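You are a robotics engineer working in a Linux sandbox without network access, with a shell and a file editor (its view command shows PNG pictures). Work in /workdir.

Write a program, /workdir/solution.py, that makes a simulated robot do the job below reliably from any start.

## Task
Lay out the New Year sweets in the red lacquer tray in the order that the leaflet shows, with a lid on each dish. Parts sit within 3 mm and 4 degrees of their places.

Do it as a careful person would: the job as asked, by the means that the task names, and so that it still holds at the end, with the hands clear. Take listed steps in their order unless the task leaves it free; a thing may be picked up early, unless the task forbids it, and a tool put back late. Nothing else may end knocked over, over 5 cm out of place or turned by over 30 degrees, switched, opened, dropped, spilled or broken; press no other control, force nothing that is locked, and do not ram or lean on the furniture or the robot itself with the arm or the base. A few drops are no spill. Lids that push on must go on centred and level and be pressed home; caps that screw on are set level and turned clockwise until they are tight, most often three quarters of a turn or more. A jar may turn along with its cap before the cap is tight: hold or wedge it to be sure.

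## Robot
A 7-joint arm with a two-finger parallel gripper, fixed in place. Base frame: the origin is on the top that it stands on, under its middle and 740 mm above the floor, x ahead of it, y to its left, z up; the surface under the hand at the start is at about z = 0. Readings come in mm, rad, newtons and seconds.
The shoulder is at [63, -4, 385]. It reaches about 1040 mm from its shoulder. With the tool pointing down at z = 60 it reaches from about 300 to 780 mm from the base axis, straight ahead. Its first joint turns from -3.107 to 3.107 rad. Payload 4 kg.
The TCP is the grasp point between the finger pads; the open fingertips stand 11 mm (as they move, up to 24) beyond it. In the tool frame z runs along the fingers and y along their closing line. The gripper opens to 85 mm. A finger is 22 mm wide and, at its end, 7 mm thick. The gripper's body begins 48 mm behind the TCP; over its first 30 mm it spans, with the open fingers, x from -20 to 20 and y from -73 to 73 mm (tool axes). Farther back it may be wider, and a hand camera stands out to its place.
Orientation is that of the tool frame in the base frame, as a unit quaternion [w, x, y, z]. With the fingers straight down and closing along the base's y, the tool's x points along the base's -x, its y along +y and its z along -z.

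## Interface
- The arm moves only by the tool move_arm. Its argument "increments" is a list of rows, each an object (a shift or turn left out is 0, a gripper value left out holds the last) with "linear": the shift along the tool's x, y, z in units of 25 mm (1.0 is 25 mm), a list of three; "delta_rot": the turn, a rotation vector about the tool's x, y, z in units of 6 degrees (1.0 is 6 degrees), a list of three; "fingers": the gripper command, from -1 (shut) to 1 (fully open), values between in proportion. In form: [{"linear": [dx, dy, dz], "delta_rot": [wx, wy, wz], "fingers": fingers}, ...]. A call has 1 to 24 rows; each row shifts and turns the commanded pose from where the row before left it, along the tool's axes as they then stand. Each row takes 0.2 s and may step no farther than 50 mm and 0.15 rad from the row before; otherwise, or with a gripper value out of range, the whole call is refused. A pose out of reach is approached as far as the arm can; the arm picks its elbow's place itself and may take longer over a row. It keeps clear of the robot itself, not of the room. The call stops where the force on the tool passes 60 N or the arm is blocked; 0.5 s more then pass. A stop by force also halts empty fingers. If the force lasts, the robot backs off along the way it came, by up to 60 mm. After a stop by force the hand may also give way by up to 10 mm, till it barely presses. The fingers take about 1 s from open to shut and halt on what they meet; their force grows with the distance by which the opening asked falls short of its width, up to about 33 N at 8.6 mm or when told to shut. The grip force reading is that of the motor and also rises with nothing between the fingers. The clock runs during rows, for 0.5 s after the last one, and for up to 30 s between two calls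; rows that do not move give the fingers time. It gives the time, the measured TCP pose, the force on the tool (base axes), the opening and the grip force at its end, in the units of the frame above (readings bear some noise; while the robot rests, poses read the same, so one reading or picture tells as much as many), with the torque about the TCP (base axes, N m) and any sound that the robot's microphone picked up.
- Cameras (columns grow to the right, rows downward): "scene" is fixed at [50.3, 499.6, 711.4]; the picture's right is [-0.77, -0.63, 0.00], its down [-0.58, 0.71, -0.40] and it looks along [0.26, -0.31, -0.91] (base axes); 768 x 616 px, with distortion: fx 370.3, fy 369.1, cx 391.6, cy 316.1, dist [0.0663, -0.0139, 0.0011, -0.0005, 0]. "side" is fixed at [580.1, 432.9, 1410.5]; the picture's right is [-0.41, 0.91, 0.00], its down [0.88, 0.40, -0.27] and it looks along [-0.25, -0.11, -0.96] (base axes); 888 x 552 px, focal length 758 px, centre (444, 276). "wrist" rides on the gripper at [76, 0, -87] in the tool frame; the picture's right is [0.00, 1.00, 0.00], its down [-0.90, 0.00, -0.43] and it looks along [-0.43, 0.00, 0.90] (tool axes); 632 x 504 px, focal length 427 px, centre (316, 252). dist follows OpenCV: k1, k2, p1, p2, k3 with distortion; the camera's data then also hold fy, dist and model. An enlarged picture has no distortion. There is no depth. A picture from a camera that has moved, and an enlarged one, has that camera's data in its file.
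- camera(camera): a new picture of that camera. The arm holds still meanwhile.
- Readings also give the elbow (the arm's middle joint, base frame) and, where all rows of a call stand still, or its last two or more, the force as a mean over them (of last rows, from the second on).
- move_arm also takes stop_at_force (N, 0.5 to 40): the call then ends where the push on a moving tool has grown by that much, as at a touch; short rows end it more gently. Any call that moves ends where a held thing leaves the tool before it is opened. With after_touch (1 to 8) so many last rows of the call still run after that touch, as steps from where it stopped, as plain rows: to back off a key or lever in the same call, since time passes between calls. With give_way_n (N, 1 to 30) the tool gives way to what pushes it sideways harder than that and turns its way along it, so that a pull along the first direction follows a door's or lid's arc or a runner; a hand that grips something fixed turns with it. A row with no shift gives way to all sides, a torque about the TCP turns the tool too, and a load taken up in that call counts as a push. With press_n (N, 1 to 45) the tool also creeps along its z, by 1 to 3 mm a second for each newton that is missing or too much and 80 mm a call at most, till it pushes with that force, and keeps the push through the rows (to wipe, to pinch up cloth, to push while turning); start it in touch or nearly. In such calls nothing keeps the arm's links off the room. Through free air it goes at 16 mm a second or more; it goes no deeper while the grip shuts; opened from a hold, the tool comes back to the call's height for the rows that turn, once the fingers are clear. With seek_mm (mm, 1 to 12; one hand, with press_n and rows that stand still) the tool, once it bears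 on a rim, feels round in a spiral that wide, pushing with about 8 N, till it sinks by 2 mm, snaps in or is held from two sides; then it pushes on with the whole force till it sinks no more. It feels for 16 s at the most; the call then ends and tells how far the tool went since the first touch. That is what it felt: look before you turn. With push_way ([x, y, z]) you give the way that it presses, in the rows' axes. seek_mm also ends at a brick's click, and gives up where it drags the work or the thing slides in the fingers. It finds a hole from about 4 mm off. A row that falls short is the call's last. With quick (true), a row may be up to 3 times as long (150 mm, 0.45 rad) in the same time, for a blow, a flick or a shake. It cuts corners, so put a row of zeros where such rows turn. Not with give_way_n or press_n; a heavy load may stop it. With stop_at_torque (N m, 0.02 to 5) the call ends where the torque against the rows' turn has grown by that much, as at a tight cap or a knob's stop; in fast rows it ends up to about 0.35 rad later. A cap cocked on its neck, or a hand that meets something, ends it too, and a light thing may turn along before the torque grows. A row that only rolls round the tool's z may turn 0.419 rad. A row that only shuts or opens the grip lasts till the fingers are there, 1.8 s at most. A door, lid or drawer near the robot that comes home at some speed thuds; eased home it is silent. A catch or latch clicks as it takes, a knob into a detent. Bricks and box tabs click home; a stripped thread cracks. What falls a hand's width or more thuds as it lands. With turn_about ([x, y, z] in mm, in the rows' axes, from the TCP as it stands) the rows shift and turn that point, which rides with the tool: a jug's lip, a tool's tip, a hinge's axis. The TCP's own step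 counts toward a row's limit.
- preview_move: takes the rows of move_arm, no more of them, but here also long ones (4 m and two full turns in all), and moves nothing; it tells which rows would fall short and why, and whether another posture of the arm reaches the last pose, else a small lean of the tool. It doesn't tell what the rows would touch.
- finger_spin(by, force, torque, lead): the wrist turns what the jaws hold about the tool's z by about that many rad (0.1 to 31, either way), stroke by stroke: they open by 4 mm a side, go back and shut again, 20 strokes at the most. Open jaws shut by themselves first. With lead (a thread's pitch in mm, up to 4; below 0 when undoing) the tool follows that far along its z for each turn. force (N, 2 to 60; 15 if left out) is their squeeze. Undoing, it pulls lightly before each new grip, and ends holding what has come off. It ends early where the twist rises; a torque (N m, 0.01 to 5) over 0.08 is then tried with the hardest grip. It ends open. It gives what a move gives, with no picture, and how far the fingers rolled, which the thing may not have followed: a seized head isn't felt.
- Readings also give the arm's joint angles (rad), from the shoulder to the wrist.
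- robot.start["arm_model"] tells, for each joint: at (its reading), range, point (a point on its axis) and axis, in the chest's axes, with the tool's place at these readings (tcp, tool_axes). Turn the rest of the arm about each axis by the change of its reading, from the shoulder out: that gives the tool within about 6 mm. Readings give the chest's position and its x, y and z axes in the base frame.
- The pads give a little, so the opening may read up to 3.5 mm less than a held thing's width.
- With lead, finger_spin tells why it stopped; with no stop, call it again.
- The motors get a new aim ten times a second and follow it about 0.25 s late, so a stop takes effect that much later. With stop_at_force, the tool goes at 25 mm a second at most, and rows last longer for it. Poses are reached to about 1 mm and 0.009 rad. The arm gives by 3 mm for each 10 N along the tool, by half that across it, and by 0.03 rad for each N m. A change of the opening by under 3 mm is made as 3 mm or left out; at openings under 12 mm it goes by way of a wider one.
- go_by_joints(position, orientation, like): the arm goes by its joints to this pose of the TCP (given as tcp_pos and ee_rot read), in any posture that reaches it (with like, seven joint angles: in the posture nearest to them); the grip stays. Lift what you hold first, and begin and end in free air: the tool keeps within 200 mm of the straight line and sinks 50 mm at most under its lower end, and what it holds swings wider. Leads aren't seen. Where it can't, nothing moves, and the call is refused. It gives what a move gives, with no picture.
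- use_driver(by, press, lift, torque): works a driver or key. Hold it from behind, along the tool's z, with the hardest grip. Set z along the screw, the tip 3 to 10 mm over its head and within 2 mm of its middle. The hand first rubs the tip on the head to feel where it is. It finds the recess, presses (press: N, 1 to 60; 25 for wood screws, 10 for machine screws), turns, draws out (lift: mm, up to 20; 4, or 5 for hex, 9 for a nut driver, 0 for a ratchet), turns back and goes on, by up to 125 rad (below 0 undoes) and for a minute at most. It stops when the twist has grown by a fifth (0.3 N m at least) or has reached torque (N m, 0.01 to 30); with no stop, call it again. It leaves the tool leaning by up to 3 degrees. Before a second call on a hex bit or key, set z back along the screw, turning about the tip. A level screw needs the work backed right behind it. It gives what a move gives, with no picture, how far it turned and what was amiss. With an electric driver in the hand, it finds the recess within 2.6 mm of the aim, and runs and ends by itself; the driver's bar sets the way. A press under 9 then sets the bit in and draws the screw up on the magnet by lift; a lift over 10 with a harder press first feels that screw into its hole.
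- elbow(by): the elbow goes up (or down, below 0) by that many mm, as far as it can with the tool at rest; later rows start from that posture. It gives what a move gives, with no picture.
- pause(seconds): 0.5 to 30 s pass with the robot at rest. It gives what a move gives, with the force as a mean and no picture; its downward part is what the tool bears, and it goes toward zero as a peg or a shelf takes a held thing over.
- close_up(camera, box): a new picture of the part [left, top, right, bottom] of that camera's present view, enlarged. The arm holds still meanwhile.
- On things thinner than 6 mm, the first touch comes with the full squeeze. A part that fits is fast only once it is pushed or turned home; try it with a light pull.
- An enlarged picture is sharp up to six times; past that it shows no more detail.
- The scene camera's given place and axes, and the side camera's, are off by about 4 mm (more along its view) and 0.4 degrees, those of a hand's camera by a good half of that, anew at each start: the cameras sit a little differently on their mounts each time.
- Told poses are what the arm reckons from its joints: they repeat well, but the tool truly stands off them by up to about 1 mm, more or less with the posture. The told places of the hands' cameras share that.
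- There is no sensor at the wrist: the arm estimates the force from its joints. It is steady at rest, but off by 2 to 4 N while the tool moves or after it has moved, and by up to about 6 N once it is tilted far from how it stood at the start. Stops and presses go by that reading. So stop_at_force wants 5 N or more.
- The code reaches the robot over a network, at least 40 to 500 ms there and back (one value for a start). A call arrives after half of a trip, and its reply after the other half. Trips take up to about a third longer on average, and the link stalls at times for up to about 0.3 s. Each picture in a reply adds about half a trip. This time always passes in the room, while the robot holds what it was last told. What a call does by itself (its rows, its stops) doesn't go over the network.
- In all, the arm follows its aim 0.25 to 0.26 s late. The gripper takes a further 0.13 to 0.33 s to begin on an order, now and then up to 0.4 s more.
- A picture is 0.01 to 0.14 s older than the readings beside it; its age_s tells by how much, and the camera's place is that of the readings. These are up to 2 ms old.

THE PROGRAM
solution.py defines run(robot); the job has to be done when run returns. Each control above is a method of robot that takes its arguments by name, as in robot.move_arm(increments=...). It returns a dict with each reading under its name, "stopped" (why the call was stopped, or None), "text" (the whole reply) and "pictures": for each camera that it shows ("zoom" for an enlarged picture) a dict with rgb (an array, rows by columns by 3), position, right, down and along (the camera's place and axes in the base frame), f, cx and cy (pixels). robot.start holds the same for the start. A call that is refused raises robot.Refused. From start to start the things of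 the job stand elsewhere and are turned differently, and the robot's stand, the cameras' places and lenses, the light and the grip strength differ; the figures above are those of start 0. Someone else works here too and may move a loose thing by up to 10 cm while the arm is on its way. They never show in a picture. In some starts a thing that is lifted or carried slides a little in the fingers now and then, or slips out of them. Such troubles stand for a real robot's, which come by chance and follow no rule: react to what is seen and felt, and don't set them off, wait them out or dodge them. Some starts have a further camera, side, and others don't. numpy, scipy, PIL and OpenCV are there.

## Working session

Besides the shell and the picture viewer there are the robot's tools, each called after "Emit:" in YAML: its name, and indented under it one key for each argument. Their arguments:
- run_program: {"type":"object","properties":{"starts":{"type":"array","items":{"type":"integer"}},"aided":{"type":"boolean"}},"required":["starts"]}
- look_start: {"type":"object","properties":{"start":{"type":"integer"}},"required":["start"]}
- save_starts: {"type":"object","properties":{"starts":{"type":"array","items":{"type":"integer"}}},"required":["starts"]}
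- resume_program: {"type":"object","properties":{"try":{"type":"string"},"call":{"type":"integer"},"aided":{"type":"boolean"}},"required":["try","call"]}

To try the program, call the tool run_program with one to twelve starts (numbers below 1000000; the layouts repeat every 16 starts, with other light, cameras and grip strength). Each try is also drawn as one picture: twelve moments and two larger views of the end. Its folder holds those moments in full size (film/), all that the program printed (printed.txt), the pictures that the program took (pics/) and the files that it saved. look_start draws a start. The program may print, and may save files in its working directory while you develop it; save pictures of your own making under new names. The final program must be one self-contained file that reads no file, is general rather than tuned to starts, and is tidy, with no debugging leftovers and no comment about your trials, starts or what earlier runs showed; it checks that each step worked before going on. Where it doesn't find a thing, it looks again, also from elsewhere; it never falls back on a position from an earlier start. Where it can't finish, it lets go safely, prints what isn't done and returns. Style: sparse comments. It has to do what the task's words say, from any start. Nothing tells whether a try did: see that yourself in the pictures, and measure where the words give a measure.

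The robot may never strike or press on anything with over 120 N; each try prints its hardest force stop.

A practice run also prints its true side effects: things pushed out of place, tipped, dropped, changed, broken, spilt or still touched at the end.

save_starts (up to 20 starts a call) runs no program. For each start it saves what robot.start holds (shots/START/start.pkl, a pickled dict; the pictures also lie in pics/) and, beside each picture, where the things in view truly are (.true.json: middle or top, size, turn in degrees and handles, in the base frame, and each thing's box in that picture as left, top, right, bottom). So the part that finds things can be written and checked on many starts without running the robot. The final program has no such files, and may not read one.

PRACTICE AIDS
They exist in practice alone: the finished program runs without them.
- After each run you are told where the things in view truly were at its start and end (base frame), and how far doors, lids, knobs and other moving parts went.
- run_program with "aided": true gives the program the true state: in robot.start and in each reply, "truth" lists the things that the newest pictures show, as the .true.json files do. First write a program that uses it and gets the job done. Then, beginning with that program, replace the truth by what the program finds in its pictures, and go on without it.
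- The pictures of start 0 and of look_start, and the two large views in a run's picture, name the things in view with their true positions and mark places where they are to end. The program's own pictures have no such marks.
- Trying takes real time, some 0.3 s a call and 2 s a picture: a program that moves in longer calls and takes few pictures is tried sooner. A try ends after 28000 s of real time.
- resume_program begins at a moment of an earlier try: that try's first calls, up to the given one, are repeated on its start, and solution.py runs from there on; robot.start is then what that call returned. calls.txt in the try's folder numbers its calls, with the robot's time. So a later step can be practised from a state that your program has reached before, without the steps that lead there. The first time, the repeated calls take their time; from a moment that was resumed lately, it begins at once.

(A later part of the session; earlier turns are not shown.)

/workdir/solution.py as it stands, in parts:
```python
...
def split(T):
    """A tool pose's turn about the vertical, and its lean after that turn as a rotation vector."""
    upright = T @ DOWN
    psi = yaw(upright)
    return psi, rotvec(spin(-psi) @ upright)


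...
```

Emit:
run_program:
  starts: [320,321,322,323,324,325,326,327]

```text
start 320: the program ran to its end; ended at 590 s after 332 calls; force stops 0; side effects: none; picture: runs/034_start320/film.png
truly, at the start (base frame, mm): red lacquer tray middle [307.0, 270.0, 10.0], turned -97.0 degrees; white sweet dish middle [194.0, 659.0, 25.0], turned 179.0 degrees; clear petal lid middle [420.0, 78.0, 20.0], turned -50.0 degrees; orange sweet dish middle [319.0, 676.0, 25.0], turned 109.0 degrees; clear petal lid middle [401.0, -39.0, 20.0], turned 99.0 degrees; green sweet dish middle [241.0, 545.0, 25.0], turned -82.0 degrees; clear petal lid middle [358.0, -134.0, 20.0], turned -92.0 degrees; yellow sweet dish middle [353.0, 444.0, 25.0], turned -76.0 degrees; clear petal lid middle [217.0, 41.0, 20.0], turned -102.0 degrees; blue sweet dish middle [374.0, 564.0, 25.0], turned -82.0 degrees; clear petal lid middle [231.0, -75.0, 20.0], turned 55.0 degrees; gold lotus seed cup middle [253.0, 458.0, 39.0], turned -82.0 degrees; sweet dish board middle [307.0, 555.0, 4.0], turned -82.0 degrees
truly, at the end (base frame, mm): red lacquer tray middle [307.0, 270.0, 10.0], turned -97.0 degrees; white sweet dish middle [245.0, 277.0, 27.0], turned 173.0 degrees; clear petal lid middle [281.0, 213.0, 50.0], turned -115.0 degrees; orange sweet dish middle [281.0, 214.0, 27.0], turned -114.0 degrees; clear petal lid middle [363.0, 302.0, 50.0], turned 29.0 degrees; green sweet dish middle [354.0, 228.0, 27.0], turned -43.0 degrees; clear petal lid middle [295.0, 333.0, 50.0], turned 101.0 degrees; yellow sweet dish middle [363.0, 302.0, 27.0], turned 29.0 degrees; clear petal lid middle [354.0, 228.0, 50.0], turned -43.0 degrees; blue sweet dish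 middle [295.0, 332.0, 27.0], turned 101.0 degrees; clear petal lid middle [246.0, 278.0, 50.0], turned 173.0 degrees; gold lotus seed cup middle [307.0, 271.0, 41.0], turned -103.0 degrees; sweet tray leaflet middle [564.0, 427.0, 133.0], turned -90.0 degrees; sweet dish board middle [307.0, 555.0, 4.0], turned -82.0 degrees; dish lid board middle [294.0, -44.0, 4.0], turned -92.0 degrees
All is in place.

start 321: the program ran to its end; ended at 680 s after 386 calls; force stops 0; side effects: none; picture: runs/034_start321/film.png
truly, at the start (base frame, mm): red lacquer tray middle [345.0, -116.0, 10.0], turned -38.0 degrees; white sweet dish middle [534.0, 255.0, 25.0], turned -136.0 degrees; clear petal lid middle [258.0, -293.0, 19.0], turned -10.0 degrees; orange sweet dish middle [640.0, 122.0, 25.0], turned -141.0 degrees; clear petal lid middle [151.0, -376.0, 20.0], turned -138.0 degrees; green sweet dish middle [487.0, 170.0, 25.0], turned -141.0 degrees; clear petal lid middle [86.0, -435.0, 20.0], turned -138.0 degrees; yellow sweet dish middle [498.0, -7.0, 25.0], turned -6.0 degrees; clear petal lid middle [126.0, -218.0, 20.0], turned -138.0 degrees; blue sweet dish middle [572.0, 66.0, 25.0], turned -141.0 degrees; clear petal lid middle [25.0, -292.0, 20.0], turned 36.0 degrees; gold lotus seed cup middle [397.0, 93.0, 39.0], turned -27.0 degrees; sweet tray leaflet middle [614.0, -181.0, 133.0], turned -133.0 degrees; sweet dish board middle [530.0, 118.0, 4.0], turned -141.0 degrees
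truly, at the end (base frame, mm): red lacquer tray middle [345.0, -116.0, 10.0], turned -38.0 degrees; white sweet dish middle [286.0, -93.0, 27.0], turned 159.0 degrees; clear petal lid middle [350.0, -53.0, 50.0], turned 88.0 degrees; orange sweet dish middle [307.0, -166.0, 27.0], turned -129.0 degrees; clear petal lid middle [380.0, -169.0, 50.0], turned -56.0 degrees; green sweet dish middle [381.0, -169.0, 27.0], turned -56.0 degrees; clear petal lid middle [286.0, -93.0, 50.0], turned 159.0 degrees; yellow sweet dish middle [407.0, -100.0, 27.0], turned 16.0 degrees; clear petal lid middle [406.0, -99.0, 50.0], turned 16.0 degrees; blue sweet dish middle [349.0, -54.0, 27.0], turned 88.0 degrees; clear petal lid middle [307.0, -166.0, 50.0], turned -129.0 degrees; gold lotus seed cup middle [345.0, -117.0, 41.0], turned -59.0 degrees; sweet tray leaflet middle [614.0, -181.0, 133.0], turned -133.0 degrees; dish lid board middle [106.0, -327.0, 4.0], turned -138.0 degrees; sweet dish board middle [530.0, 118.0, 4.0], turned -141.0 degrees
Trying again: the blue dish slipped out of the fingers
Trying again: the lid slipped out of the fingers
All is in place.

start 322: the program ran to its end; ended at 607 s after 345 calls; force stops 0; side effects: none; picture: runs/034_start322/film.png
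truly, at the start (base frame, mm): red lacquer tray middle [331.0, 265.0, 10.0], turned -85.0 degrees; white sweet dish middle [239.0, 658.0, 25.0], turned 125.0 degrees; clear petal lid middle [386.0, 79.0, 17.0], turned 118.0 degrees; orange sweet dish middle [397.0, 693.0, 23.0], turned -66.0 degrees; clear petal lid middle [389.0, -62.0, 20.0], turned -90.0 degrees; green sweet dish middle [255.0, 550.0, 25.0], turned -90.0 degrees; clear petal lid middle [389.0, -150.0, 20.0], turned -90.0 degrees; yellow sweet dish middle [363.0, 466.0, 25.0], turned 91.0 degrees; clear petal lid middle [231.0, 61.0, 20.0], turned -107.0 degrees; blue sweet dish middle [389.0, 550.0, 25.0], turned -90.0 degrees; clear petal lid middle [269.0, -116.0, 20.0], turned -94.0 degrees; gold lotus seed cup middle [185.0, 435.0, 37.0], turned 49.0 degrees; dish lid board middle [322.0, -62.0, 4.0], turned -90.0 degrees; sweet tray leaflet middle [570.0, 401.0, 133.0], turned -90.0 degrees
truly, at the end (base frame, mm): red lacquer tray middle [331.0, 265.0, 10.0], turned -85.0 degrees; white sweet dish middle [269.0, 260.0, 27.0], turned -175.0 degrees; clear petal lid middle [380.0, 307.0, 50.0], turned 41.0 degrees; orange sweet dish middle [318.0, 204.0, 27.0], turned -103.0 degrees; clear petal lid middle [318.0, 205.0, 50.0], turned -103.0 degrees; green sweet dish middle [386.0, 233.0, 27.0], turned -31.0 degrees; clear petal lid middle [307.0, 323.0, 50.0], turned 113.0 degrees; yellow sweet dish middle [379.0, 307.0, 27.0], turned 41.0 degrees; clear petal lid middle [269.0, 260.0, 50.0], turned -176.0 degrees; blue sweet dish middle [308.0, 323.0, 27.0], turned 113.0 degrees; clear petal lid middle [385.0, 233.0, 50.0], turned -31.0 degrees; gold lotus seed cup middle [332.0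, 266.0, 41.0], turned 6.0 degrees; sweet tray leaflet middle [570.0, 401.0, 133.0], turned -90.0 degrees; sweet dish board middle [322.0, 550.0, 4.0], turned -90.0 degrees; dish lid board middle [322.0, -62.0, 4.0], turned -90.0 degrees
All is in place.

start 323: the program ran to its end; ended at 558 s after 331 calls; force stops 0; side effects: none; picture: runs/034_start323/film.png
truly, at the start (base frame, mm): red lacquer tray middle [396.0, -32.0, 10.0], turned -150.0 degrees; white sweet dish middle [627.0, 348.0, 24.0], turned 3.0 degrees; clear petal lid middle [347.0, -255.0, 20.0], turned -110.0 degrees; orange sweet dish middle [706.0, 244.0, 25.0], turned -89.0 degrees; clear petal lid middle [238.0, -330.0, 20.0], turned 48.0 degrees; green sweet dish middle [569.0, 209.0, 25.0], turned -135.0 degrees; clear petal lid middle [197.0, -418.0, 20.0], turned -138.0 degrees; yellow sweet dish middle [602.0, 52.0, 25.0], turned -135.0 degrees; clear petal lid middle [215.0, -136.0, 20.0], turned -169.0 degrees; blue sweet dish middle [664.0, 114.0, 25.0], turned -135.0 degrees; clear petal lid middle [107.0, -267.0, 20.0], turned -12.0 degrees; gold lotus seed cup middle [530.0, 134.0, 39.0], turned -154.0 degrees; sweet tray leaflet middle [719.0, -86.0, 133.0], turned -135.0 degrees; sweet dish board middle [617.0, 161.0, 4.0], turned -135.0 degrees
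truly, at the end (base frame, mm): red lacquer tray middle [396.0, -32.0, 10.0], turned -150.0 degrees; white sweet dish middle [365.0, 23.0, 27.0], turned 120.0 degrees; clear petal lid middle [335.0, -45.0, 50.0], turned -168.0 degrees; orange sweet dish middle [335.0, -45.0, 27.0], turned -168.0 degrees; clear petal lid middle [365.0, 23.0, 50.0], turned 120.0 degrees; green sweet dish middle [389.0, -95.0, 27.0], turned -96.0 degrees; clear petal lid middle [441.0, 15.0, 50.0], turned 48.0 degrees; yellow sweet dish middle [455.0, -57.0, 27.0], turned -24.0 degrees; clear petal lid middle [455.0, -58.0, 50.0], turned -24.0 degrees; blue sweet dish middle [440.0, 15.0, 27.0], turned 48.0 degrees; clear petal lid middle [390.0, -95.0, 50.0], turned -96.0 degrees; gold lotus seed cup middle [398.0, -32.0, 41.0], turned -169.0 degrees; sweet tray leaflet middle [719.0, -86.0, 133.0], turned -135.0 degrees; dish lid board middle [184.0, -272.0, 4.0], turned -135.0 degrees; sweet dish board middle [617.0, 161.0, 4.0], turned -135.0 degrees
All is in place.

start 324: the program ran to its end; ended at 663 s after 389 calls; force stops 0; side effects: none; picture: runs/034_start324/film.png
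truly, at the start (base frame, mm): red lacquer tray middle [279.0, 191.0, 10.0], turned 74.0 degrees; white sweet dish middle [136.0, 577.0, 24.0], turned -176.0 degrees; clear petal lid middle [401.0, 1.0, 19.0], turned -104.0 degrees; orange sweet dish middle [359.0, 616.0, 24.0], turned -88.0 degrees; clear petal lid middle [344.0, -122.0, 20.0], turned -91.0 degrees; green sweet dish middle [134.0, 462.0, 24.0], turned -71.0 degrees; clear petal lid middle [336.0, -194.0, 20.0], turned -91.0 degrees; yellow sweet dish middle [300.0, 390.0, 25.0], turned -67.0 degrees; clear petal lid middle [210.0, -1.0, 20.0], turned 100.0 degrees; blue sweet dish middle [335.0, 480.0, 25.0], turned -90.0 degrees; clear petal lid middle [176.0, -123.0, 20.0], turned -59.0 degrees; gold lotus seed cup middle [244.0, 580.0, 39.0], turned 125.0 degrees; sweet tray leaflet middle [525.0, 370.0, 133.0], turned -90.0 degrees; sweet dish board middle [268.0, 479.0, 4.0], turned -90.0 degrees
truly, at the end (base frame, mm): red lacquer tray middle [279.0, 191.0, 10.0], turned 74.0 degrees; white sweet dish middle [221.0, 169.0, 27.0], turned -160.0 degrees; clear petal lid middle [316.0, 244.0, 50.0], turned 56.0 degrees; orange sweet dish middle [283.0, 128.0, 27.0], turned -88.0 degrees; clear petal lid middle [220.0, 170.0, 50.0], turned -160.0 degrees; green sweet dish middle [341.0, 173.0, 27.0], turned -16.0 degrees; clear petal lid middle [240.0, 241.0, 50.0], turned 128.0 degrees; yellow sweet dish middle [316.0, 243.0, 27.0], turned 56.0 degrees; clear petal lid middle [341.0, 174.0, 50.0], turned -16.0 degrees; blue sweet dish middle [241.0, 241.0, 27.0], turned 128.0 degrees; clear petal lid middle [282.0, 129.0, 50.0], turned -88.0 degrees; gold lotus seed cup middle [280.0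, 191.0, 41.0], turned 100.0 degrees; sweet tray leaflet middle [525.0, 370.0, 133.0], turned -90.0 degrees; dish lid board middle [270.0, -105.0, 4.0], turned -91.0 degrees; sweet dish board middle [268.0, 479.0, 4.0], turned -90.0 degrees
Trying again: the blue dish slipped out of the fingers
All is in place.

start 325: the program ran to its end; ended at 613 s after 336 calls; force stops 0; side effects: none; picture: runs/034_start325/film.png
truly, at the start (base frame, mm): red lacquer tray middle [300.0, 276.0, 10.0], turned -96.0 degrees; white sweet dish middle [204.0, 653.0, 25.0], turned 64.0 degrees; clear petal lid middle [382.0, 69.0, 20.0], turned 151.0 degrees; orange sweet dish middle [367.0, 654.0, 25.0], turned -96.0 degrees; clear petal lid middle [389.0, -62.0, 20.0], turned -90.0 degrees; green sweet dish middle [231.0, 557.0, 25.0], turned -97.0 degrees; clear petal lid middle [389.0, -150.0, 20.0], turned -90.0 degrees; yellow sweet dish middle [354.0, 454.0, 25.0], turned -97.0 degrees; clear petal lid middle [262.0, 49.0, 20.0], turned 145.0 degrees; blue sweet dish middle [353.0, 543.0, 25.0], turned 98.0 degrees; clear petal lid middle [254.0, -82.0, 20.0], turned -172.0 degrees; gold lotus seed cup middle [187.0, 458.0, 39.0], turned -143.0 degrees; sweet dish board middle [298.0, 549.0, 4.0], turned -97.0 degrees; sweet tray leaflet middle [560.0, 363.0, 133.0], turned -93.0 degrees
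truly, at the end (base frame, mm): red lacquer tray middle [300.0, 276.0, 10.0], turned -96.0 degrees; white sweet dish middle [237.0, 281.0, 27.0], turned 174.0 degrees; clear petal lid middle [355.0, 308.0, 50.0], turned 31.0 degrees; orange sweet dish middle [275.0, 218.0, 27.0], turned -114.0 degrees; clear petal lid middle [236.0, 281.0, 50.0], turned 174.0 degrees; green sweet dish middle [347.0, 233.0, 27.0], turned -42.0 degrees; clear petal lid middle [275.0, 218.0, 50.0], turned -113.0 degrees; yellow sweet dish middle [355.0, 308.0, 27.0], turned 30.0 degrees; clear petal lid middle [287.0, 337.0, 50.0], turned 102.0 degrees; blue sweet dish middle [287.0, 338.0, 27.0], turned 102.0 degrees; clear petal lid middle [347.0, 232.0, 50.0], turned -42.0 degrees; gold lotus seed cup middle [300.0, 275.0, 41.0], turned -164.0 degrees; sweet tray leaflet middle [560.0, 363.0, 133.0], turned -93.0 degrees; sweet dish board middle [298.0, 549.0, 4.0], turned -97.0 degrees; dish lid board middle [322.0, -62.0, 4.0], turned -90.0 degrees
All is in place.

start 326: the program ran to its end; ended at 613 s after 353 calls; force stops 0; side effects: none; picture: runs/034_start326/film.png
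truly, at the start (base frame, mm): red lacquer tray middle [358.0, -48.0, 10.0], turned 128.0 degrees; white sweet dish middle [638.0, 282.0, 25.0], turned -61.0 degrees; clear petal lid middle [300.0, -257.0, 20.0], turned -137.0 degrees; orange sweet dish middle [762.0, 190.0, 25.0], turned 121.0 degrees; clear petal lid middle [236.0, -318.0, 20.0], turned -137.0 degrees; green sweet dish middle [558.0, 208.0, 25.0], turned 51.0 degrees; clear petal lid middle [61.0, -260.0, 20.0], turned 33.0 degrees; yellow sweet dish middle [553.0, 37.0, 25.0], turned -102.0 degrees; clear petal lid middle [207.0, -138.0, 20.0], turned 28.0 degrees; blue sweet dish middle [662.0, 111.0, 25.0], turned -131.0 degrees; clear petal lid middle [144.0, -220.0, 20.0], turned -137.0 degrees; gold lotus seed cup middle [503.0, 133.0, 39.0], turned -131.0 degrees; dish lid board middle [190.0, -269.0, 4.0], turned -137.0 degrees; yellow t-shirt middle [17.0, -470.0, 37.0], its own corners (two of the hem, then the upper outer ends) [[70.0, -411.0, 6.0], [25.0, -467.0, 6.0], [-87.0, -435.0, 6.0], [110.0, -485.0, 6.0]], the middle of its top edge [-58.0, -513.0, 10.0], 21% lying open
truly, at the end (base frame, mm): red lacquer tray middle [358.0, -48.0, 10.0], turned 128.0 degrees; white sweet dish middle [336.0, 11.0, 27.0], turned 110.0 degrees; clear petal lid middle [408.0, -9.0, 50.0], turned 38.0 degrees; orange sweet dish middle [294.0, -50.0, 27.0], turned -178.0 degrees; clear petal lid middle [295.0, -50.0, 50.0], turned -178.0 degrees; green sweet dish middle [341.0, -109.0, 27.0], turned -106.0 degrees; clear petal lid middle [411.0, -83.0, 50.0], turned -34.0 degrees; yellow sweet dish middle [410.0, -84.0, 27.0], turned -34.0 degrees; clear petal lid middle [337.0, 11.0, 50.0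], turned 110.0 degrees; blue sweet dish middle [408.0, -9.0, 27.0], turned 38.0 degrees; clear petal lid middle [342.0, -109.0, 50.0], turned -106.0 degrees; gold lotus seed cup middle [358.0, -48.0, 41.0], turned -156.0 degrees; sweet tray leaflet middle [711.0, -102.0, 133.0], turned -134.0 degrees; dish lid board middle [190.0, -269.0, 4.0], turned -137.0 degrees; sweet dish board middle [611.0, 155.0, 4.0], turned -131.0 degrees
Trying again: the lid is not where it was
All is in place.

start 327: the program ran to its end; ended at 634 s after 337 calls; force stops 0; side effects: none; picture: runs/034_start327/film.png
truly, at the start (base frame, mm): red lacquer tray middle [315.0, 192.0, 10.0], turned -94.0 degrees; white sweet dish middle [250.0, 641.0, 23.0], turned 55.0 degrees; clear petal lid middle [358.0, -5.0, 20.0], turned 168.0 degrees; orange sweet dish middle [409.0, 608.0, 25.0], turned 105.0 degrees; clear petal lid middle [389.0, -112.0, 20.0], turned -90.0 degrees; green sweet dish middle [255.0, 500.0, 25.0], turned -90.0 degrees; clear petal lid middle [389.0, -200.0, 20.0], turned -90.0 degrees; yellow sweet dish middle [389.0, 412.0, 25.0], turned -90.0 degrees; clear petal lid middle [248.0, 16.0, 20.0], turned 98.0 degrees; blue sweet dish middle [389.0, 500.0, 25.0], turned -90.0 degrees; clear petal lid middle [243.0, -158.0, 20.0], turned 147.0 degrees; gold lotus seed cup middle [284.0, 408.0, 39.0], turned -94.0 degrees; dish lid board middle [322.0, -112.0, 4.0], turned -90.0 degrees; yellow t-shirt middle [344.0, -370.0, 37.0], its own corners (two of the hem, then the upper outer ends) [[340.0, -291.0, 6.0], [348.0, -363.0, 6.0], [246.0, -419.0, 6.0], [421.0, -315.0, 6.0]], the middle of its top edge [321.0, -454.0, 10.0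], 21% lying open; blue washing trug middle [335.0, -367.0, 43.0], turned 180.0 degrees
truly, at the end (base frame, mm): red lacquer tray middle [315.0, 192.0, 10.0], turned -94.0 degrees; white sweet dish middle [251.0, 194.0, 27.0], turned 176.0 degrees; clear petal lid middle [299.0, 253.0, 50.0], turned 104.0 degrees; orange sweet dish middle [291.0, 133.0, 27.0], turned -112.0 degrees; clear petal lid middle [368.0, 226.0, 50.0], turned 32.0 degrees; green sweet dish middle [362.0, 152.0, 27.0], turned -40.0 degrees; clear petal lid middle [251.0, 195.0, 50.0], turned 176.0 degrees; yellow sweet dish middle [368.0, 226.0, 27.0], turned 32.0 degrees; clear petal lid middle [362.0, 152.0, 50.0], turned -40.0 degrees; blue sweet dish middle [300.0, 253.0, 27.0], turned 104.0 degrees; clear petal lid middle [291.0, 134.0, 50.0], turned -112.0 degrees; gold lotus seed cup middle [315.0, 192.0, 41.0], turned -114.0 degrees; sweet tray leaflet middle [561.0, 342.0, 133.0], turned -91.0 degrees; sweet dish board middle [322.0, 500.0, 4.0], turned -90.0 degrees; dish lid board middle [322.0, -112.0, 4.0], turned -90.0 degrees
All is in place.
```

Emit:
run_program:
  starts: [328,329,330,331,332,333,334,335]

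```text
start 328: the program ran to its end; ended at 651 s after 329 calls; force stops 0; side effects: none; picture: runs/035_start328/film.png
truly, at the start (base frame, mm): red lacquer tray middle [287.0, 264.0, 10.0], turned -98.0 degrees; white sweet dish middle [262.0, 693.0, 24.0], turned -21.0 degrees; clear petal lid middle [392.0, 62.0, 20.0], turned 41.0 degrees; orange sweet dish middle [389.0, 657.0, 25.0], turned -100.0 degrees; clear petal lid middle [369.0, -47.0, 20.0], turned -86.0 degrees; green sweet dish middle [257.0, 558.0, 25.0], turned -92.0 degrees; clear petal lid middle [375.0, -135.0, 20.0], turned -86.0 degrees; yellow sweet dish middle [355.0, 461.0, 25.0], turned -113.0 degrees; clear petal lid middle [229.0, 32.0, 20.0], turned -86.0 degrees; blue sweet dish middle [391.0, 554.0, 25.0], turned -92.0 degrees; clear petal lid middle [235.0, -107.0, 20.0], turned -13.0 degrees; gold lotus seed cup middle [183.0, 442.0, 37.0], turned -47.0 degrees; sweet dish board middle [324.0, 556.0, 4.0], turned -92.0 degrees; sweet tray leaflet middle [574.0, 435.0, 133.0], turned -90.0 degrees
truly, at the end (base frame, mm): red lacquer tray middle [287.0, 264.0, 10.0], turned -98.0 degrees; white sweet dish middle [226.0, 273.0, 27.0], turned 171.0 degrees; clear petal lid middle [277.0, 326.0, 50.0], turned 100.0 degrees; orange sweet dish middle [259.0, 208.0, 27.0], turned -116.0 degrees; clear petal lid middle [259.0, 208.0, 50.0], turned -116.0 degrees; green sweet dish middle [332.0, 220.0, 27.0], turned -44.0 degrees; clear petal lid middle [343.0, 294.0, 50.0], turned 28.0 degrees; yellow sweet dish middle [343.0, 293.0, 27.0], turned 28.0 degrees; clear petal lid middle [333.0, 220.0, 50.0], turned -44.0 degrees; blue sweet dish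 middle [277.0, 326.0, 27.0], turned 100.0 degrees; clear petal lid middle [226.0, 273.0, 50.0], turned 171.0 degrees; gold lotus seed cup middle [287.0, 264.0, 41.0], turned -85.0 degrees; sweet dish board middle [324.0, 556.0, 4.0], turned -92.0 degrees; sweet tray leaflet middle [574.0, 435.0, 133.0], turned -90.0 degrees; dish lid board middle [302.0, -51.0, 4.0], turned -86.0 degrees
All is in place.

start 329: the program ran to its end; ended at 578 s after 327 calls; force stops 0; side effects: none; picture: runs/035_start329/film.png
truly, at the start (base frame, mm): red lacquer tray middle [319.0, 207.0, 10.0], turned -88.0 degrees; white sweet dish middle [286.0, 622.0, 25.0], turned 3.0 degrees; clear petal lid middle [393.0, 7.0, 20.0], turned -23.0 degrees; orange sweet dish middle [390.0, 591.0, 25.0], turned -91.0 degrees; clear petal lid middle [389.0, -112.0, 20.0], turned -90.0 degrees; green sweet dish middle [254.0, 506.0, 25.0], turned -91.0 degrees; clear petal lid middle [389.0, -200.0, 20.0], turned -90.0 degrees; yellow sweet dish middle [387.0, 415.0, 25.0], turned -91.0 degrees; clear petal lid middle [207.0, -11.0, 20.0], turned 176.0 degrees; blue sweet dish middle [388.0, 503.0, 25.0], turned -91.0 degrees; clear petal lid middle [263.0, -155.0, 20.0], turned -161.0 degrees; gold lotus seed cup middle [266.0, 387.0, 39.0], turned -67.0 degrees; dish lid board middle [322.0, -112.0, 4.0], turned -90.0 degrees; yellow t-shirt middle [344.0, -370.0, 37.0], its own corners (two of the hem, then the upper outer ends) [[340.0, -291.0, 6.0], [348.0, -363.0, 6.0], [246.0, -419.0, 6.0], [421.0, -315.0, 6.0]], the middle of its top edge [321.0, -454.0, 10.0], 21% lying open
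truly, at the end (base frame, mm): red lacquer tray middle [319.0, 207.0, 10.0], turned -88.0 degrees; white sweet dish middle [256.0, 205.0, 27.0], turned -179.0 degrees; clear petal lid middle [368.0, 246.0, 50.0], turned 38.0 degrees; orange sweet dish middle [301.0, 147.0, 27.0], turned -107.0 degrees; clear petal lid middle [371.0, 172.0, 50.0], turned -35.0 degrees; green sweet dish middle [371.0, 172.0, 27.0], turned -34.0 degrees; clear petal lid middle [301.0, 147.0, 50.0], turned -107.0 degrees; yellow sweet dish middle [368.0, 246.0, 27.0], turned 38.0 degrees; clear petal lid middle [298.0, 267.0, 50.0], turned 109.0 degrees; blue sweet dish middle [298.0, 267.0, 27.0], turned 109.0 degrees; clear petal lid middle [255.0, 205.0, 50.0], turned -179.0 degrees; gold lotus seed cup middle [319.0, 208.0, 41.0], turned -95.0 degrees; sweet tray leaflet middle [575.0, 370.0, 133.0], turned -90.0 degrees; sweet dish board middle [321.0, 505.0, 4.0], turned -91.0 degrees; dish lid board middle [322.0, -112.0, 4.0], turned -90.0 degrees
All is in place.

start 330: the program ran to its end; ended at 659 s after 348 calls; force stops 0; side effects: none; picture: runs/035_start330/film.png
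truly, at the start (base frame, mm): red lacquer tray middle [328.0, -127.0, 10.0], turned -142.0 degrees; white sweet dish middle [552.0, 287.0, 22.0], turned -154.0 degrees; clear petal lid middle [212.0, -289.0, 20.0], turned -37.0 degrees; orange sweet dish middle [690.0, 85.0, 25.0], turned 130.0 degrees; clear petal lid middle [136.0, -367.0, 20.0], turned 51.0 degrees; green sweet dish middle [499.0, 138.0, 25.0], turned -135.0 degrees; clear petal lid middle [98.0, -452.0, 20.0], turned -135.0 degrees; yellow sweet dish middle [501.0, -30.0, 25.0], turned 36.0 degrees; clear petal lid middle [128.0, -233.0, 20.0], turned -135.0 degrees; blue sweet dish middle [593.0, 43.0, 25.0], turned -135.0 degrees; clear petal lid middle [45.0, -281.0, 20.0], turned -125.0 degrees; gold lotus seed cup middle [436.0, 76.0, 39.0], turned -135.0 degrees; dish lid board middle [113.0, -342.0, 4.0], turned -135.0 degrees; sweet tray leaflet middle [633.0, -180.0, 133.0], turned -135.0 degrees
truly, at the end (base frame, mm): red lacquer tray middle [329.0, -127.0, 10.0], turned -142.0 degrees; white sweet dish middle [290.0, -78.0, 27.0], turned 128.0 degrees; clear petal lid middle [290.0, -78.0, 50.0], turned 128.0 degrees; orange sweet dish middle [270.0, -149.0, 27.0], turned -160.0 degrees; clear petal lid middle [388.0, -144.0, 50.0], turned -16.0 degrees; green sweet dish middle [331.0, -190.0, 27.0], turned -88.0 degrees; clear petal lid middle [330.0, -190.0, 50.0], turned -88.0 degrees; yellow sweet dish middle [389.0, -144.0, 27.0], turned -16.0 degrees; clear petal lid middle [270.0, -148.0, 50.0], turned -159.0 degrees; blue sweet dish middle [363.0, -74.0, 27.0], turned 56.0 degrees; clear petal lid middle [363.0, -74.0, 50.0], turned 56.0 degrees; gold lotus seed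 cup middle [329.0, -127.0, 41.0], turned -172.0 degrees; sweet tray leaflet middle [633.0, -180.0, 133.0], turned -135.0 degrees; sweet dish board middle [546.0, 90.0, 4.0], turned -135.0 degrees; dish lid board middle [113.0, -342.0, 4.0], turned -135.0 degrees
Trying again: the blue dish slipped out of the fingers
All is in place.

start 331: the program ran to its end; ended at 592 s after 352 calls; force stops 0; side effects: none; picture: runs/035_start331/film.png
truly, at the start (base frame, mm): red lacquer tray middle [284.0, 190.0, 10.0], turned 60.0 degrees; white sweet dish middle [279.0, 639.0, 24.0], turned 5.0 degrees; clear petal lid middle [389.0, -24.0, 20.0], turned -90.0 degrees; orange sweet dish middle [389.0, 588.0, 25.0], turned -90.0 degrees; clear petal lid middle [389.0, -112.0, 20.0], turned -90.0 degrees; green sweet dish middle [266.0, 527.0, 25.0], turned -93.0 degrees; clear petal lid middle [389.0, -200.0, 20.0], turned -90.0 degrees; yellow sweet dish middle [408.0, 377.0, 25.0], turned 82.0 degrees; clear petal lid middle [245.0, -14.0, 20.0], turned 105.0 degrees; blue sweet dish middle [389.0, 500.0, 25.0], turned -90.0 degrees; clear petal lid middle [232.0, -110.0, 20.0], turned -96.0 degrees; gold lotus seed cup middle [287.0, 407.0, 39.0], turned -173.0 degrees; sweet tray leaflet middle [575.0, 367.0, 133.0], turned -90.0 degrees; dish lid board middle [322.0, -112.0, 4.0], turned -90.0 degrees
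truly, at the end (base frame, mm): red lacquer tray middle [284.0, 190.0, 10.0], turned 60.0 degrees; white sweet dish middle [220.0, 183.0, 27.0], turned -174.0 degrees; clear petal lid middle [339.0, 158.0, 50.0], turned -30.0 degrees; orange sweet dish middle [270.0, 129.0, 27.0], turned -102.0 degrees; clear petal lid middle [331.0, 233.0, 50.0], turned 42.0 degrees; green sweet dish middle [338.0, 158.0, 27.0], turned -30.0 degrees; clear petal lid middle [256.0, 247.0, 50.0], turned 114.0 degrees; yellow sweet dish middle [331.0, 233.0, 27.0], turned 42.0 degrees; clear petal lid middle [220.0, 184.0, 50.0], turned -174.0 degrees; blue sweet dish middle [257.0, 248.0, 27.0], turned 114.0 degrees; clear petal lid middle [271.0, 129.0, 50.0], turned -102.0 degrees; gold lotus seed cup middle [284.0, 190.0, 41.0], turned 164.0 degrees; sweet tray leaflet middle [575.0, 367.0, 133.0], turned -90.0 degrees; sweet dish board middle [322.0, 500.0, 4.0], turned -90.0 degrees; dish lid board middle [322.0, -112.0, 4.0], turned -90.0 degrees
Trying again: the orange dish is not where it was
All is in place.

start 332: the program ran to its end; ended at 619 s after 335 calls; force stops 0; side effects: none; picture: runs/035_start332/film.png
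truly, at the start (base frame, mm): red lacquer tray middle [326.0, 281.0, 10.0], turned 80.0 degrees; white sweet dish middle [226.0, 665.0, 25.0], turned 139.0 degrees; clear petal lid middle [445.0, 36.0, 20.0], turned 126.0 degrees; orange sweet dish middle [402.0, 643.0, 25.0], turned -93.0 degrees; clear petal lid middle [389.0, -62.0, 20.0], turned -90.0 degrees; green sweet dish middle [264.0, 562.0, 25.0], turned -93.0 degrees; clear petal lid middle [389.0, -150.0, 20.0], turned -90.0 degrees; yellow sweet dish middle [393.0, 467.0, 25.0], turned -93.0 degrees; clear petal lid middle [274.0, 52.0, 20.0], turned -10.0 degrees; blue sweet dish middle [397.0, 555.0, 25.0], turned -93.0 degrees; clear petal lid middle [272.0, -105.0, 20.0], turned 145.0 degrees; gold lotus seed cup middle [224.0, 478.0, 39.0], turned -37.0 degrees; sweet tray leaflet middle [575.0, 420.0, 133.0], turned -90.0 degrees; dish lid board middle [322.0, -62.0, 4.0], turned -90.0 degrees
truly, at the end (base frame, mm): red lacquer tray middle [326.0, 281.0, 10.0], turned 80.0 degrees; white sweet dish middle [269.0, 253.0, 27.0], turned -154.0 degrees; clear petal lid middle [389.0, 272.0, 50.0], turned -10.0 degrees; orange sweet dish middle [335.0, 219.0, 27.0], turned -82.0 degrees; clear petal lid middle [335.0, 219.0, 50.0], turned -82.0 degrees; green sweet dish middle [389.0, 271.0, 27.0], turned -10.0 degrees; clear petal lid middle [269.0, 254.0, 50.0], turned -154.0 degrees; yellow sweet dish middle [356.0, 337.0, 27.0], turned 62.0 degrees; clear petal lid middle [283.0, 326.0, 50.0], turned 134.0 degrees; blue sweet dish middle [282.0, 327.0, 27.0], turned 134.0 degrees; clear petal lid middle [356.0, 337.0, 50.0], turned 62.0 degrees; gold lotus seed cup middle [327.0,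 282.0, 41.0], turned -56.0 degrees; sweet tray leaflet middle [575.0, 420.0, 133.0], turned -90.0 degrees; sweet dish board middle [331.0, 558.0, 4.0], turned -93.0 degrees; dish lid board middle [322.0, -62.0, 4.0], turned -90.0 degrees
All is in place.

start 333: the program ran to its end; ended at 677 s after 391 calls; force stops 0; side effects: none; picture: runs/035_start333/film.png
truly, at the start (base frame, mm): red lacquer tray middle [288.0, 229.0, 10.0], turned -107.0 degrees; white sweet dish middle [207.0, 653.0, 25.0], turned -174.0 degrees; clear petal lid middle [389.0, 26.0, 20.0], turned -90.0 degrees; orange sweet dish middle [378.0, 665.0, 25.0], turned 172.0 degrees; clear petal lid middle [374.0, -65.0, 20.0], turned 72.0 degrees; green sweet dish middle [245.0, 542.0, 25.0], turned -91.0 degrees; clear petal lid middle [389.0, -150.0, 20.0], turned -90.0 degrees; yellow sweet dish middle [358.0, 427.0, 25.0], turned 147.0 degrees; clear petal lid middle [255.0, 26.0, 20.0], turned -90.0 degrees; blue sweet dish middle [379.0, 539.0, 25.0], turned -91.0 degrees; clear petal lid middle [204.0, -122.0, 20.0], turned -175.0 degrees; gold lotus seed cup middle [207.0, 429.0, 39.0], turned -14.0 degrees; sweet tray leaflet middle [558.0, 463.0, 133.0], turned -90.0 degrees; dish lid board middle [322.0, -62.0, 4.0], turned -90.0 degrees
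truly, at the end (base frame, mm): red lacquer tray middle [288.0, 229.0, 10.0], turned -107.0 degrees; white sweet dish middle [227.0, 249.0, 27.0], turned 163.0 degrees; clear petal lid middle [227.0, 249.0, 50.0], turned 164.0 degrees; orange sweet dish middle [251.0, 178.0, 27.0], turned -125.0 degrees; clear petal lid middle [347.0, 251.0, 50.0], turned 19.0 degrees; green sweet dish middle [326.0, 179.0, 27.0], turned -52.0 degrees; clear petal lid middle [325.0, 179.0, 50.0], turned -52.0 degrees; yellow sweet dish middle [347.0, 251.0, 27.0], turned 19.0 degrees; clear petal lid middle [286.0, 292.0, 50.0], turned 91.0 degrees; blue sweet dish middle [286.0, 292.0, 27.0], turned 91.0 degrees; clear petal lid middle [252.0, 178.0, 50.0], turned -125.0 degrees; gold lotus seed cup middle [287.0, 229.0, 41.0], turned -46.0 degrees; sweet dish board middle [312.0, 541.0, 4.0], turned -91.0 degrees; dish lid board middle [322.0, -62.0, 4.0], turned -90.0 degrees; sweet tray leaflet middle [558.0, 463.0, 133.0], turned -90.0 degrees
Trying again: the blue dish slipped out of the fingers
Trying again: the lid slipped out of the fingers
All is in place.

start 334: the program ran to its end; ended at 643 s after 352 calls; force stops 0; side effects: none; picture: runs/035_start334/film.png
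truly, at the start (base frame, mm): red lacquer tray middle [339.0, -119.0, 10.0], turned -117.0 degrees; white sweet dish middle [539.0, 219.0, 25.0], turned -159.0 degrees; clear petal lid middle [240.0, -315.0, 20.0], turned 172.0 degrees; orange sweet dish middle [649.0, 134.0, 25.0], turned 39.0 degrees; clear petal lid middle [161.0, -390.0, 20.0], turned -135.0 degrees; green sweet dish middle [482.0, 142.0, 25.0], turned -138.0 degrees; clear petal lid middle [98.0, -452.0, 20.0], turned -135.0 degrees; yellow sweet dish middle [505.0, -17.0, 25.0], turned -138.0 degrees; clear petal lid middle [128.0, -233.0, 20.0], turned -135.0 degrees; blue sweet dish middle [571.0, 42.0, 25.0], turned -138.0 degrees; clear petal lid middle [10.0, -339.0, 20.0], turned -124.0 degrees; gold lotus seed cup middle [399.0, 85.0, 39.0], turned -116.0 degrees; sweet tray leaflet middle [698.0, -118.0, 133.0], turned -135.0 degrees
truly, at the end (base frame, mm): red lacquer tray middle [339.0, -119.0, 10.0], turned -117.0 degrees; white sweet dish middle [282.0, -91.0, 27.0], turned 153.0 degrees; clear petal lid middle [283.0, -91.0, 50.0], turned 154.0 degrees; orange sweet dish middle [294.0, -164.0, 27.0], turned -135.0 degrees; clear petal lid middle [348.0, -58.0, 50.0], turned 81.0 degrees; green sweet dish middle [367.0, -176.0, 27.0], turned -63.0 degrees; clear petal lid middle [293.0, -164.0, 50.0], turned -135.0 degrees; yellow sweet dish middle [401.0, -109.0, 27.0], turned 9.0 degrees; clear petal lid middle [366.0, -175.0, 50.0], turned -63.0 degrees; blue sweet dish middle [348.0, -57.0, 27.0], turned 81.0 degrees; clear petal lid middle [401.0, -109.0, 50.0], turned 9.0 degrees; gold lotus seed cup middle [339.0, -118.0, 41.0], turned -157.0 degrees; sweet dish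 board middle [527.0, 92.0, 4.0], turned -138.0 degrees; sweet tray leaflet middle [698.0, -118.0, 133.0], turned -135.0 degrees; dish lid board middle [113.0, -342.0, 4.0], turned -135.0 degrees
Trying again: the yellow dish is not where it was
All is in place.

start 335: the program ran to its end; ended at 742 s after 353 calls; force stops 0; side effects: none; picture: runs/035_start335/film.png
truly, at the start (base frame, mm): red lacquer tray middle [238.0, 218.0, 10.0], turned -2.0 degrees; white sweet dish middle [171.0, 603.0, 25.0], turned -128.0 degrees; clear petal lid middle [383.0, 24.0, 20.0], turned 60.0 degrees; orange sweet dish middle [341.0, 612.0, 25.0], turned -123.0 degrees; clear petal lid middle [310.0, -93.0, 20.0], turned -96.0 degrees; green sweet dish middle [236.0, 474.0, 25.0], turned 176.0 degrees; clear petal lid middle [285.0, -184.0, 20.0], turned 90.0 degrees; yellow sweet dish middle [379.0, 404.0, 25.0], turned -3.0 degrees; clear petal lid middle [194.0, -4.0, 20.0], turned -91.0 degrees; blue sweet dish middle [348.0, 505.0, 25.0], turned -91.0 degrees; clear petal lid middle [192.0, -92.0, 20.0], turned -91.0 degrees; gold lotus seed cup middle [143.0, 424.0, 37.0], turned -170.0 degrees; sweet dish board middle [281.0, 507.0, 4.0], turned -91.0 degrees
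truly, at the end (base frame, mm): red lacquer tray middle [238.0, 218.0, 10.0], turned -2.0 degrees; white sweet dish middle [177.0, 200.0, 27.0], turned -164.0 degrees; clear petal lid middle [277.0, 268.0, 50.0], turned 52.0 degrees; orange sweet dish middle [236.0, 155.0, 27.0], turned -92.0 degrees; clear petal lid middle [178.0, 200.0, 50.0], turned -164.0 degrees; green sweet dish middle [298.0, 196.0, 27.0], turned -20.0 degrees; clear petal lid middle [298.0, 196.0, 50.0], turned -20.0 degrees; yellow sweet dish middle [277.0, 268.0, 27.0], turned 52.0 degrees; clear petal lid middle [237.0, 155.0, 50.0], turned -92.0 degrees; blue sweet dish middle [203.0, 269.0, 27.0], turned 124.0 degrees; clear petal lid middle [203.0, 270.0, 50.0], turned 124.0 degrees; gold lotus seed cup middle [238.0, 217.0, 41.0], turned 146.0 degrees; sweet tray leaflet middle [525.0, 370.0, 133.0], turned -90.0 degrees; sweet dish board middle [281.0, 507.0, 4.0], turned -91.0 degrees; dish lid board middle [259.0, -93.0, 4.0], turned -91.0 degrees
All is in place.
```

View /workdir/runs/034_start321/film.png

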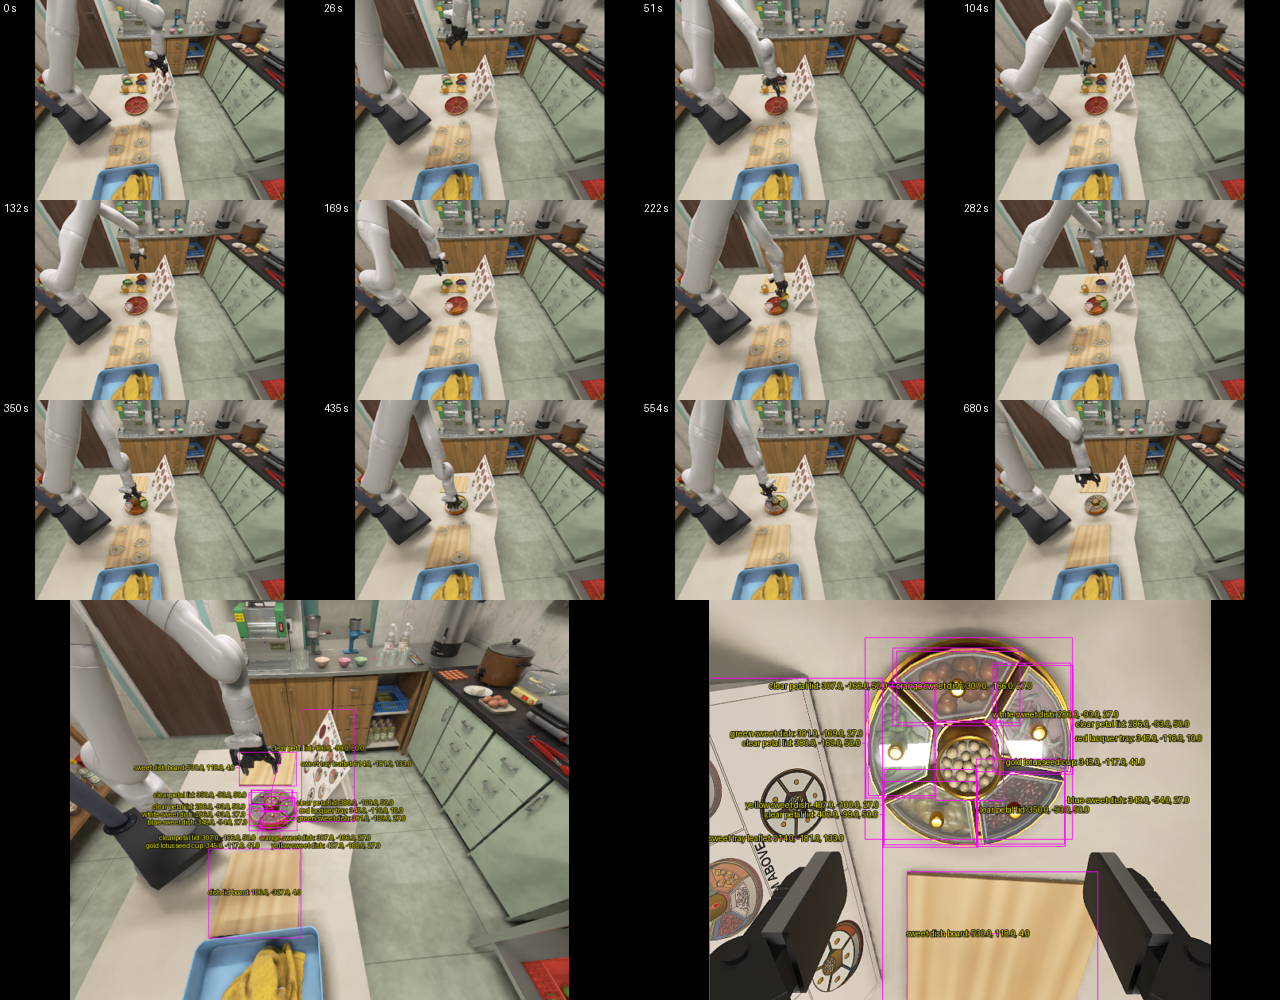

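```bash
cd /workdir && md5sum solution.py && cat > dev/y5.py <<'E'
import numpy as np
# start: tray; white, orange, green, yellow, blue; lids; cup
R={
320:("307 270 -97","245 277 173 281 214 -114 354 228 -43 363 302 29 295 332 101","281 213 -115 363 302 29 295 333 101 354 228 -43 246 278 173","307 271"),
321:("345 -116 -38","286 -93 159 307 -166 -129 381 -169 -56 407 -100 16 349 -54 88","350 -53 88 380 -169 -56 286 -93 159 406 -99 16 307 -166 -129","345 -117"),
322:("331 265 -85","269 260 -175 318 204 -103 386 233 -31 379 307 41 308 323 113","380 307 41 318 205 -103 307 323 113 269 260 -176 385 233 -31","332 266"),
323:("396 -32 -150","365 23 120 335 -45 -168 389 -95 -96 455 -57 -24 440 15 48","335 -45 -168 365 23 120 441 15 48 455 -58 -24 390 -95 -96","398 -32"),
324:("279 191 74","221 169 -160 283 128 -88 341 173 -16 316 243 56 241 241 128","316 244 56 220 170 -160 240 241 128 341 174 -16 282 129 -88","280 191"),
325:("300 276 -96","237 281 174 275 218 -114 347 233 -42 355 308 30 287 338 102","355 308 31 236 281 174 275 218 -113 287 337 102 347 232 -42","300 275"),
326:("358 -48 128","336 11 110 294 -50 -178 341 -109 -106 410 -84 -34 408 -9 38","408 -9 38 295 -50 -178 411 -83 -34 337 11 110 342 -109 -106","358 -48"),
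327:("315 192 -94","251 194 176 291 133 -112 362 152 -40 368 226 32 300 253 104","299 253 104 368 226 32 251 195 176 362 152 -40 291 134 -112","315 192"),
328:("287 264 -98","226 273 171 259 208 -116 332 220 -44 343 293 28 277 326 100","277 326 100 259 208 -116 343 294 28 333 220 -44 226 273 171","287 264"),
329:("319 207 -88","256 205 -179 301 147 -107 371 172 -34 368 246 38 298 267 109","368 246 38 371 172 -35 301 147 -107 298 267 109 255 205 -179","319 208"),
330:("329 -127 -142","290 -78 128 270 -149 -160 331 -190 -88 389 -144 -16 363 -74 56","290 -78 128 388 -144 -16 330 -190 -88 270 -148 -159 363 -74 56","329 -127"),
331:("284 190 60","220 183 -174 270 129 -102 338 158 -30 331 233 42 257 248 114","339 158 -30 331 233 42 256 247 114 220 184 -174 271 129 -102","284 190"),
332:("326 281 80","269 253 -154 335 219 -82 389 271 -10 356 337 62 282 327 134","389 272 -10 335 219 -82 269 254 -154 283 326 134 356 337 62","327 282"),
333:("288 229 -107","227 249 163 251 178 -125 326 179 -52 347 251 19 286 292 91","227 249 164 347 251 19 325 179 -52 286 292 91 252 178 -125","287 229"),
334:("339 -119 -117","282 -91 153 294 -164 -135 367 -176 -63 401 -109 9 348 -57 81","283 -91 154 348 -58 81 293 -164 -135 366 -175 -63 401 -109 9","339 -118"),
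335:("238 218 -2","177 200 -164 236 155 -92 298 196 -20 277 268 52 203 269 124","277 268 52 178 200 -164 298 196 -20 237 155 -92 203 270 124","238 217"),
}
w=lambda a:(a+180)%360-180
for n,r in R.items():
    t,d,l,c=[np.array(s.split(),float) for s in r]
    def e(P):
        P=P.reshape(-1,3); v=P[:,:2]-t[:2]
        k=np.round(w(np.degrees(np.arctan2(v[:,1],v[:,0]))-t[2]-126)/72); a=t[2]+126+72*k
        return k.astype(int)%5,np.linalg.norm(v-63*np.c_[np.cos(np.radians(a)),np.sin(np.radians(a))],axis=1).max(),abs(w(P[:,2]-a)).max()
    kd,ed,ad=e(d); kl,el,al=e(l)
    print(n,'order ok',(np.diff(kd)%5==1).all(),'5 lids',len(set(kl))==5,'white slot',kd[0],'dish %.1f lid %.1f cup %.1f mm, %.0f deg'%(ed,el,np.linalg.norm(c-t[:2]),max(ad,al)))
E
python dev/y5.py; for r in runs/034_* runs/035_*; do cmp -s $r/solution.py solution.py || echo differs $r; done
```

```text
0e7f67adf4e2e1f911549535793f161b  solution.py
320 order ok True 5 lids True white slot 2 dish 1.7 lid 1.7 cup 1.0 mm, 1 deg
321 order ok True 5 lids True white slot 1 dish 2.0 lid 2.8 cup 1.0 mm, 1 deg
322 order ok True 5 lids True white slot 2 dish 1.6 lid 1.8 cup 1.4 mm, 1 deg
323 order ok True 5 lids True white slot 2 dish 1.9 lid 2.9 cup 2.0 mm, 0 deg
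324 order ok True 5 lids True white slot 0 dish 1.8 lid 1.9 cup 1.0 mm, 0 deg
325 order ok True 5 lids True white slot 2 dish 1.6 lid 2.1 cup 1.0 mm, 1 deg
326 order ok True 5 lids True white slot 3 dish 1.1 lid 1.4 cup 0.0 mm, 0 deg
327 order ok True 5 lids True white slot 2 dish 2.7 lid 1.8 cup 0.0 mm, 0 deg
328 order ok True 5 lids True white slot 2 dish 1.4 lid 1.4 cup 0.0 mm, 1 deg
329 order ok True 5 lids True white slot 2 dish 1.0 lid 1.1 cup 1.0 mm, 1 deg
330 order ok True 5 lids True white slot 2 dish 1.5 lid 1.6 cup 0.0 mm, 1 deg
331 order ok True 5 lids True white slot 0 dish 1.4 lid 2.4 cup 0.0 mm, 0 deg
332 order ok True 5 lids True white slot 0 dish 1.3 lid 2.2 cup 1.4 mm, 0 deg
333 order ok True 5 lids True white slot 2 dish 1.8 lid 1.8 cup 1.0 mm, 1 deg
334 order ok True 5 lids True white slot 2 dish 1.1 lid 1.6 cup 1.0 mm, 1 deg
335 order ok True 5 lids True white slot 1 dish 1.3 lid 1.2 cup 1.0 mm, 0 deg
```

```bash
cd /workdir && cat >> dev/y5.py <<'E'
for name,i in (('dish',1),('lid',2)):
    E=[]
    for r in R.values():
        t=np.array(r[0].split(),float); P=np.array(r[i].split(),float).reshape(-1,3); v=P[:,:2]-t[:2]
        a=np.radians(t[2]+126+72*np.round(w(np.degrees(np.arctan2(v[:,1],v[:,0]))-t[2]-126)/72))
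        E+=list(np.c_[v[:,0]*np.cos(a)+v[:,1]*np.sin(a)-63,-v[:,0]*np.sin(a)+v[:,1]*np.cos(a)])
    ms=np.mean(np.square(E),0); print(name,'rms radial/tangential',np.sqrt(ms).round(2),'less rounding',np.sqrt(ms-[1/6,1/6+0.1]).round(2))
E
python dev/y5.py | tail -2; sed -n 1,16p solution.py; grep -n "#" solution.py | grep -v -- "-----" | cut -c1-150
```

```text
dish rms radial/tangential [0.68 0.86] less rounding [0.54 0.68]
lid rms radial/tangential [0.8  0.89] less rounding [0.69 0.73]
"""Lays out the New Year sweets in the lacquer tray as the leaflet shows and puts a lid on each dish.

Lengths are in mm and angles in rad. Poses are 4x4 matrices, in the base frame unless named otherwise.
A part's origin is the middle of its underside; a petal's x axis points at its curved side.
"""
from collections import Counter
from contextlib import suppress
from dataclasses import dataclass
from itertools import product

import cv2
import numpy as np
from scipy import fft, ndimage
from scipy.optimize import linear_sum_assignment
from scipy.spatial.transform import Rotation

17:# The leaflet's steps: white at the front, the others anticlockwise from it; then the cup, then the lids.
246:# How far a fit may stray in x, y, z and about them.
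301:        # The grey fingers show the colour cast of the light and the camera.
472:    # A tray cannot turn on the spot: that would be a false match of its few dividers in view.
552:# Log red/green and log green/blue of what is in a part, then of its rim.
845:            # The joints stop a little off their aim; the next move makes up for most of that.
966:# A dish with no room round it is taken by one wall, above its sweets; one that leans away may be taken askew.
979:# The most that the tool leans to put a part down; a part that is still tilted then drops onto its underside.
981:# Points on the camera's lines of sight to a held part, in the tool frame.
1037:# Least heights of the empty hand and of a carried part on the way.
1041:# How far something may be from where it is expected: in x, y, z and about them.
1078:    # ---- looking and getting about
1152:    # ---- finding the tray and the parts
1270:    # ---- choosing what to take, and how
1300:        # A lid that lies on top of something goes first.
1320:    # ---- taking a part
1358:        # Only a hand that comes from the part's top sees enough of it to measure it again.
1387:    # ---- setting it down
1423:            # Only its dividers tell the tray's turn, and the dishes come to hide them.
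1492:        # The part cannot lie below its seat: that much of the miss is an error in depth.
1518:    # ---- the whole
1589:            # What was nowhere to be seen may have lain under another part.
```

Emit:
look_start:
  start: 326

```text
t: 0.0
tcp_pos: [321.2, -323.5, 332.0]
ee_rot: [0.0, 0.0, 1.0, 0.0]
contact_force: [0.0, 0.0, 0.0]
ft_torque: [0.0, 0.0, 0.0]
width: 85.2
finger_force: 0.0
joint angles: [-0.846, 0.326, 0.065, 1.714, -0.023, 1.103, -2.224]
elbow: [144.9, -104.8, 783.1]
chest position: [-0.1, -0.1, 385.0]
chest axes: [[1.0, 0.0, 0.0], [0.0, 1.0, 0.0], [0.0, 0.0, 1.0]]
pictures: runs/036_start326/pics/000_scene.png, runs/036_start326/pics/000_wrist.png, runs/036_start326/pics/000_side.png
```

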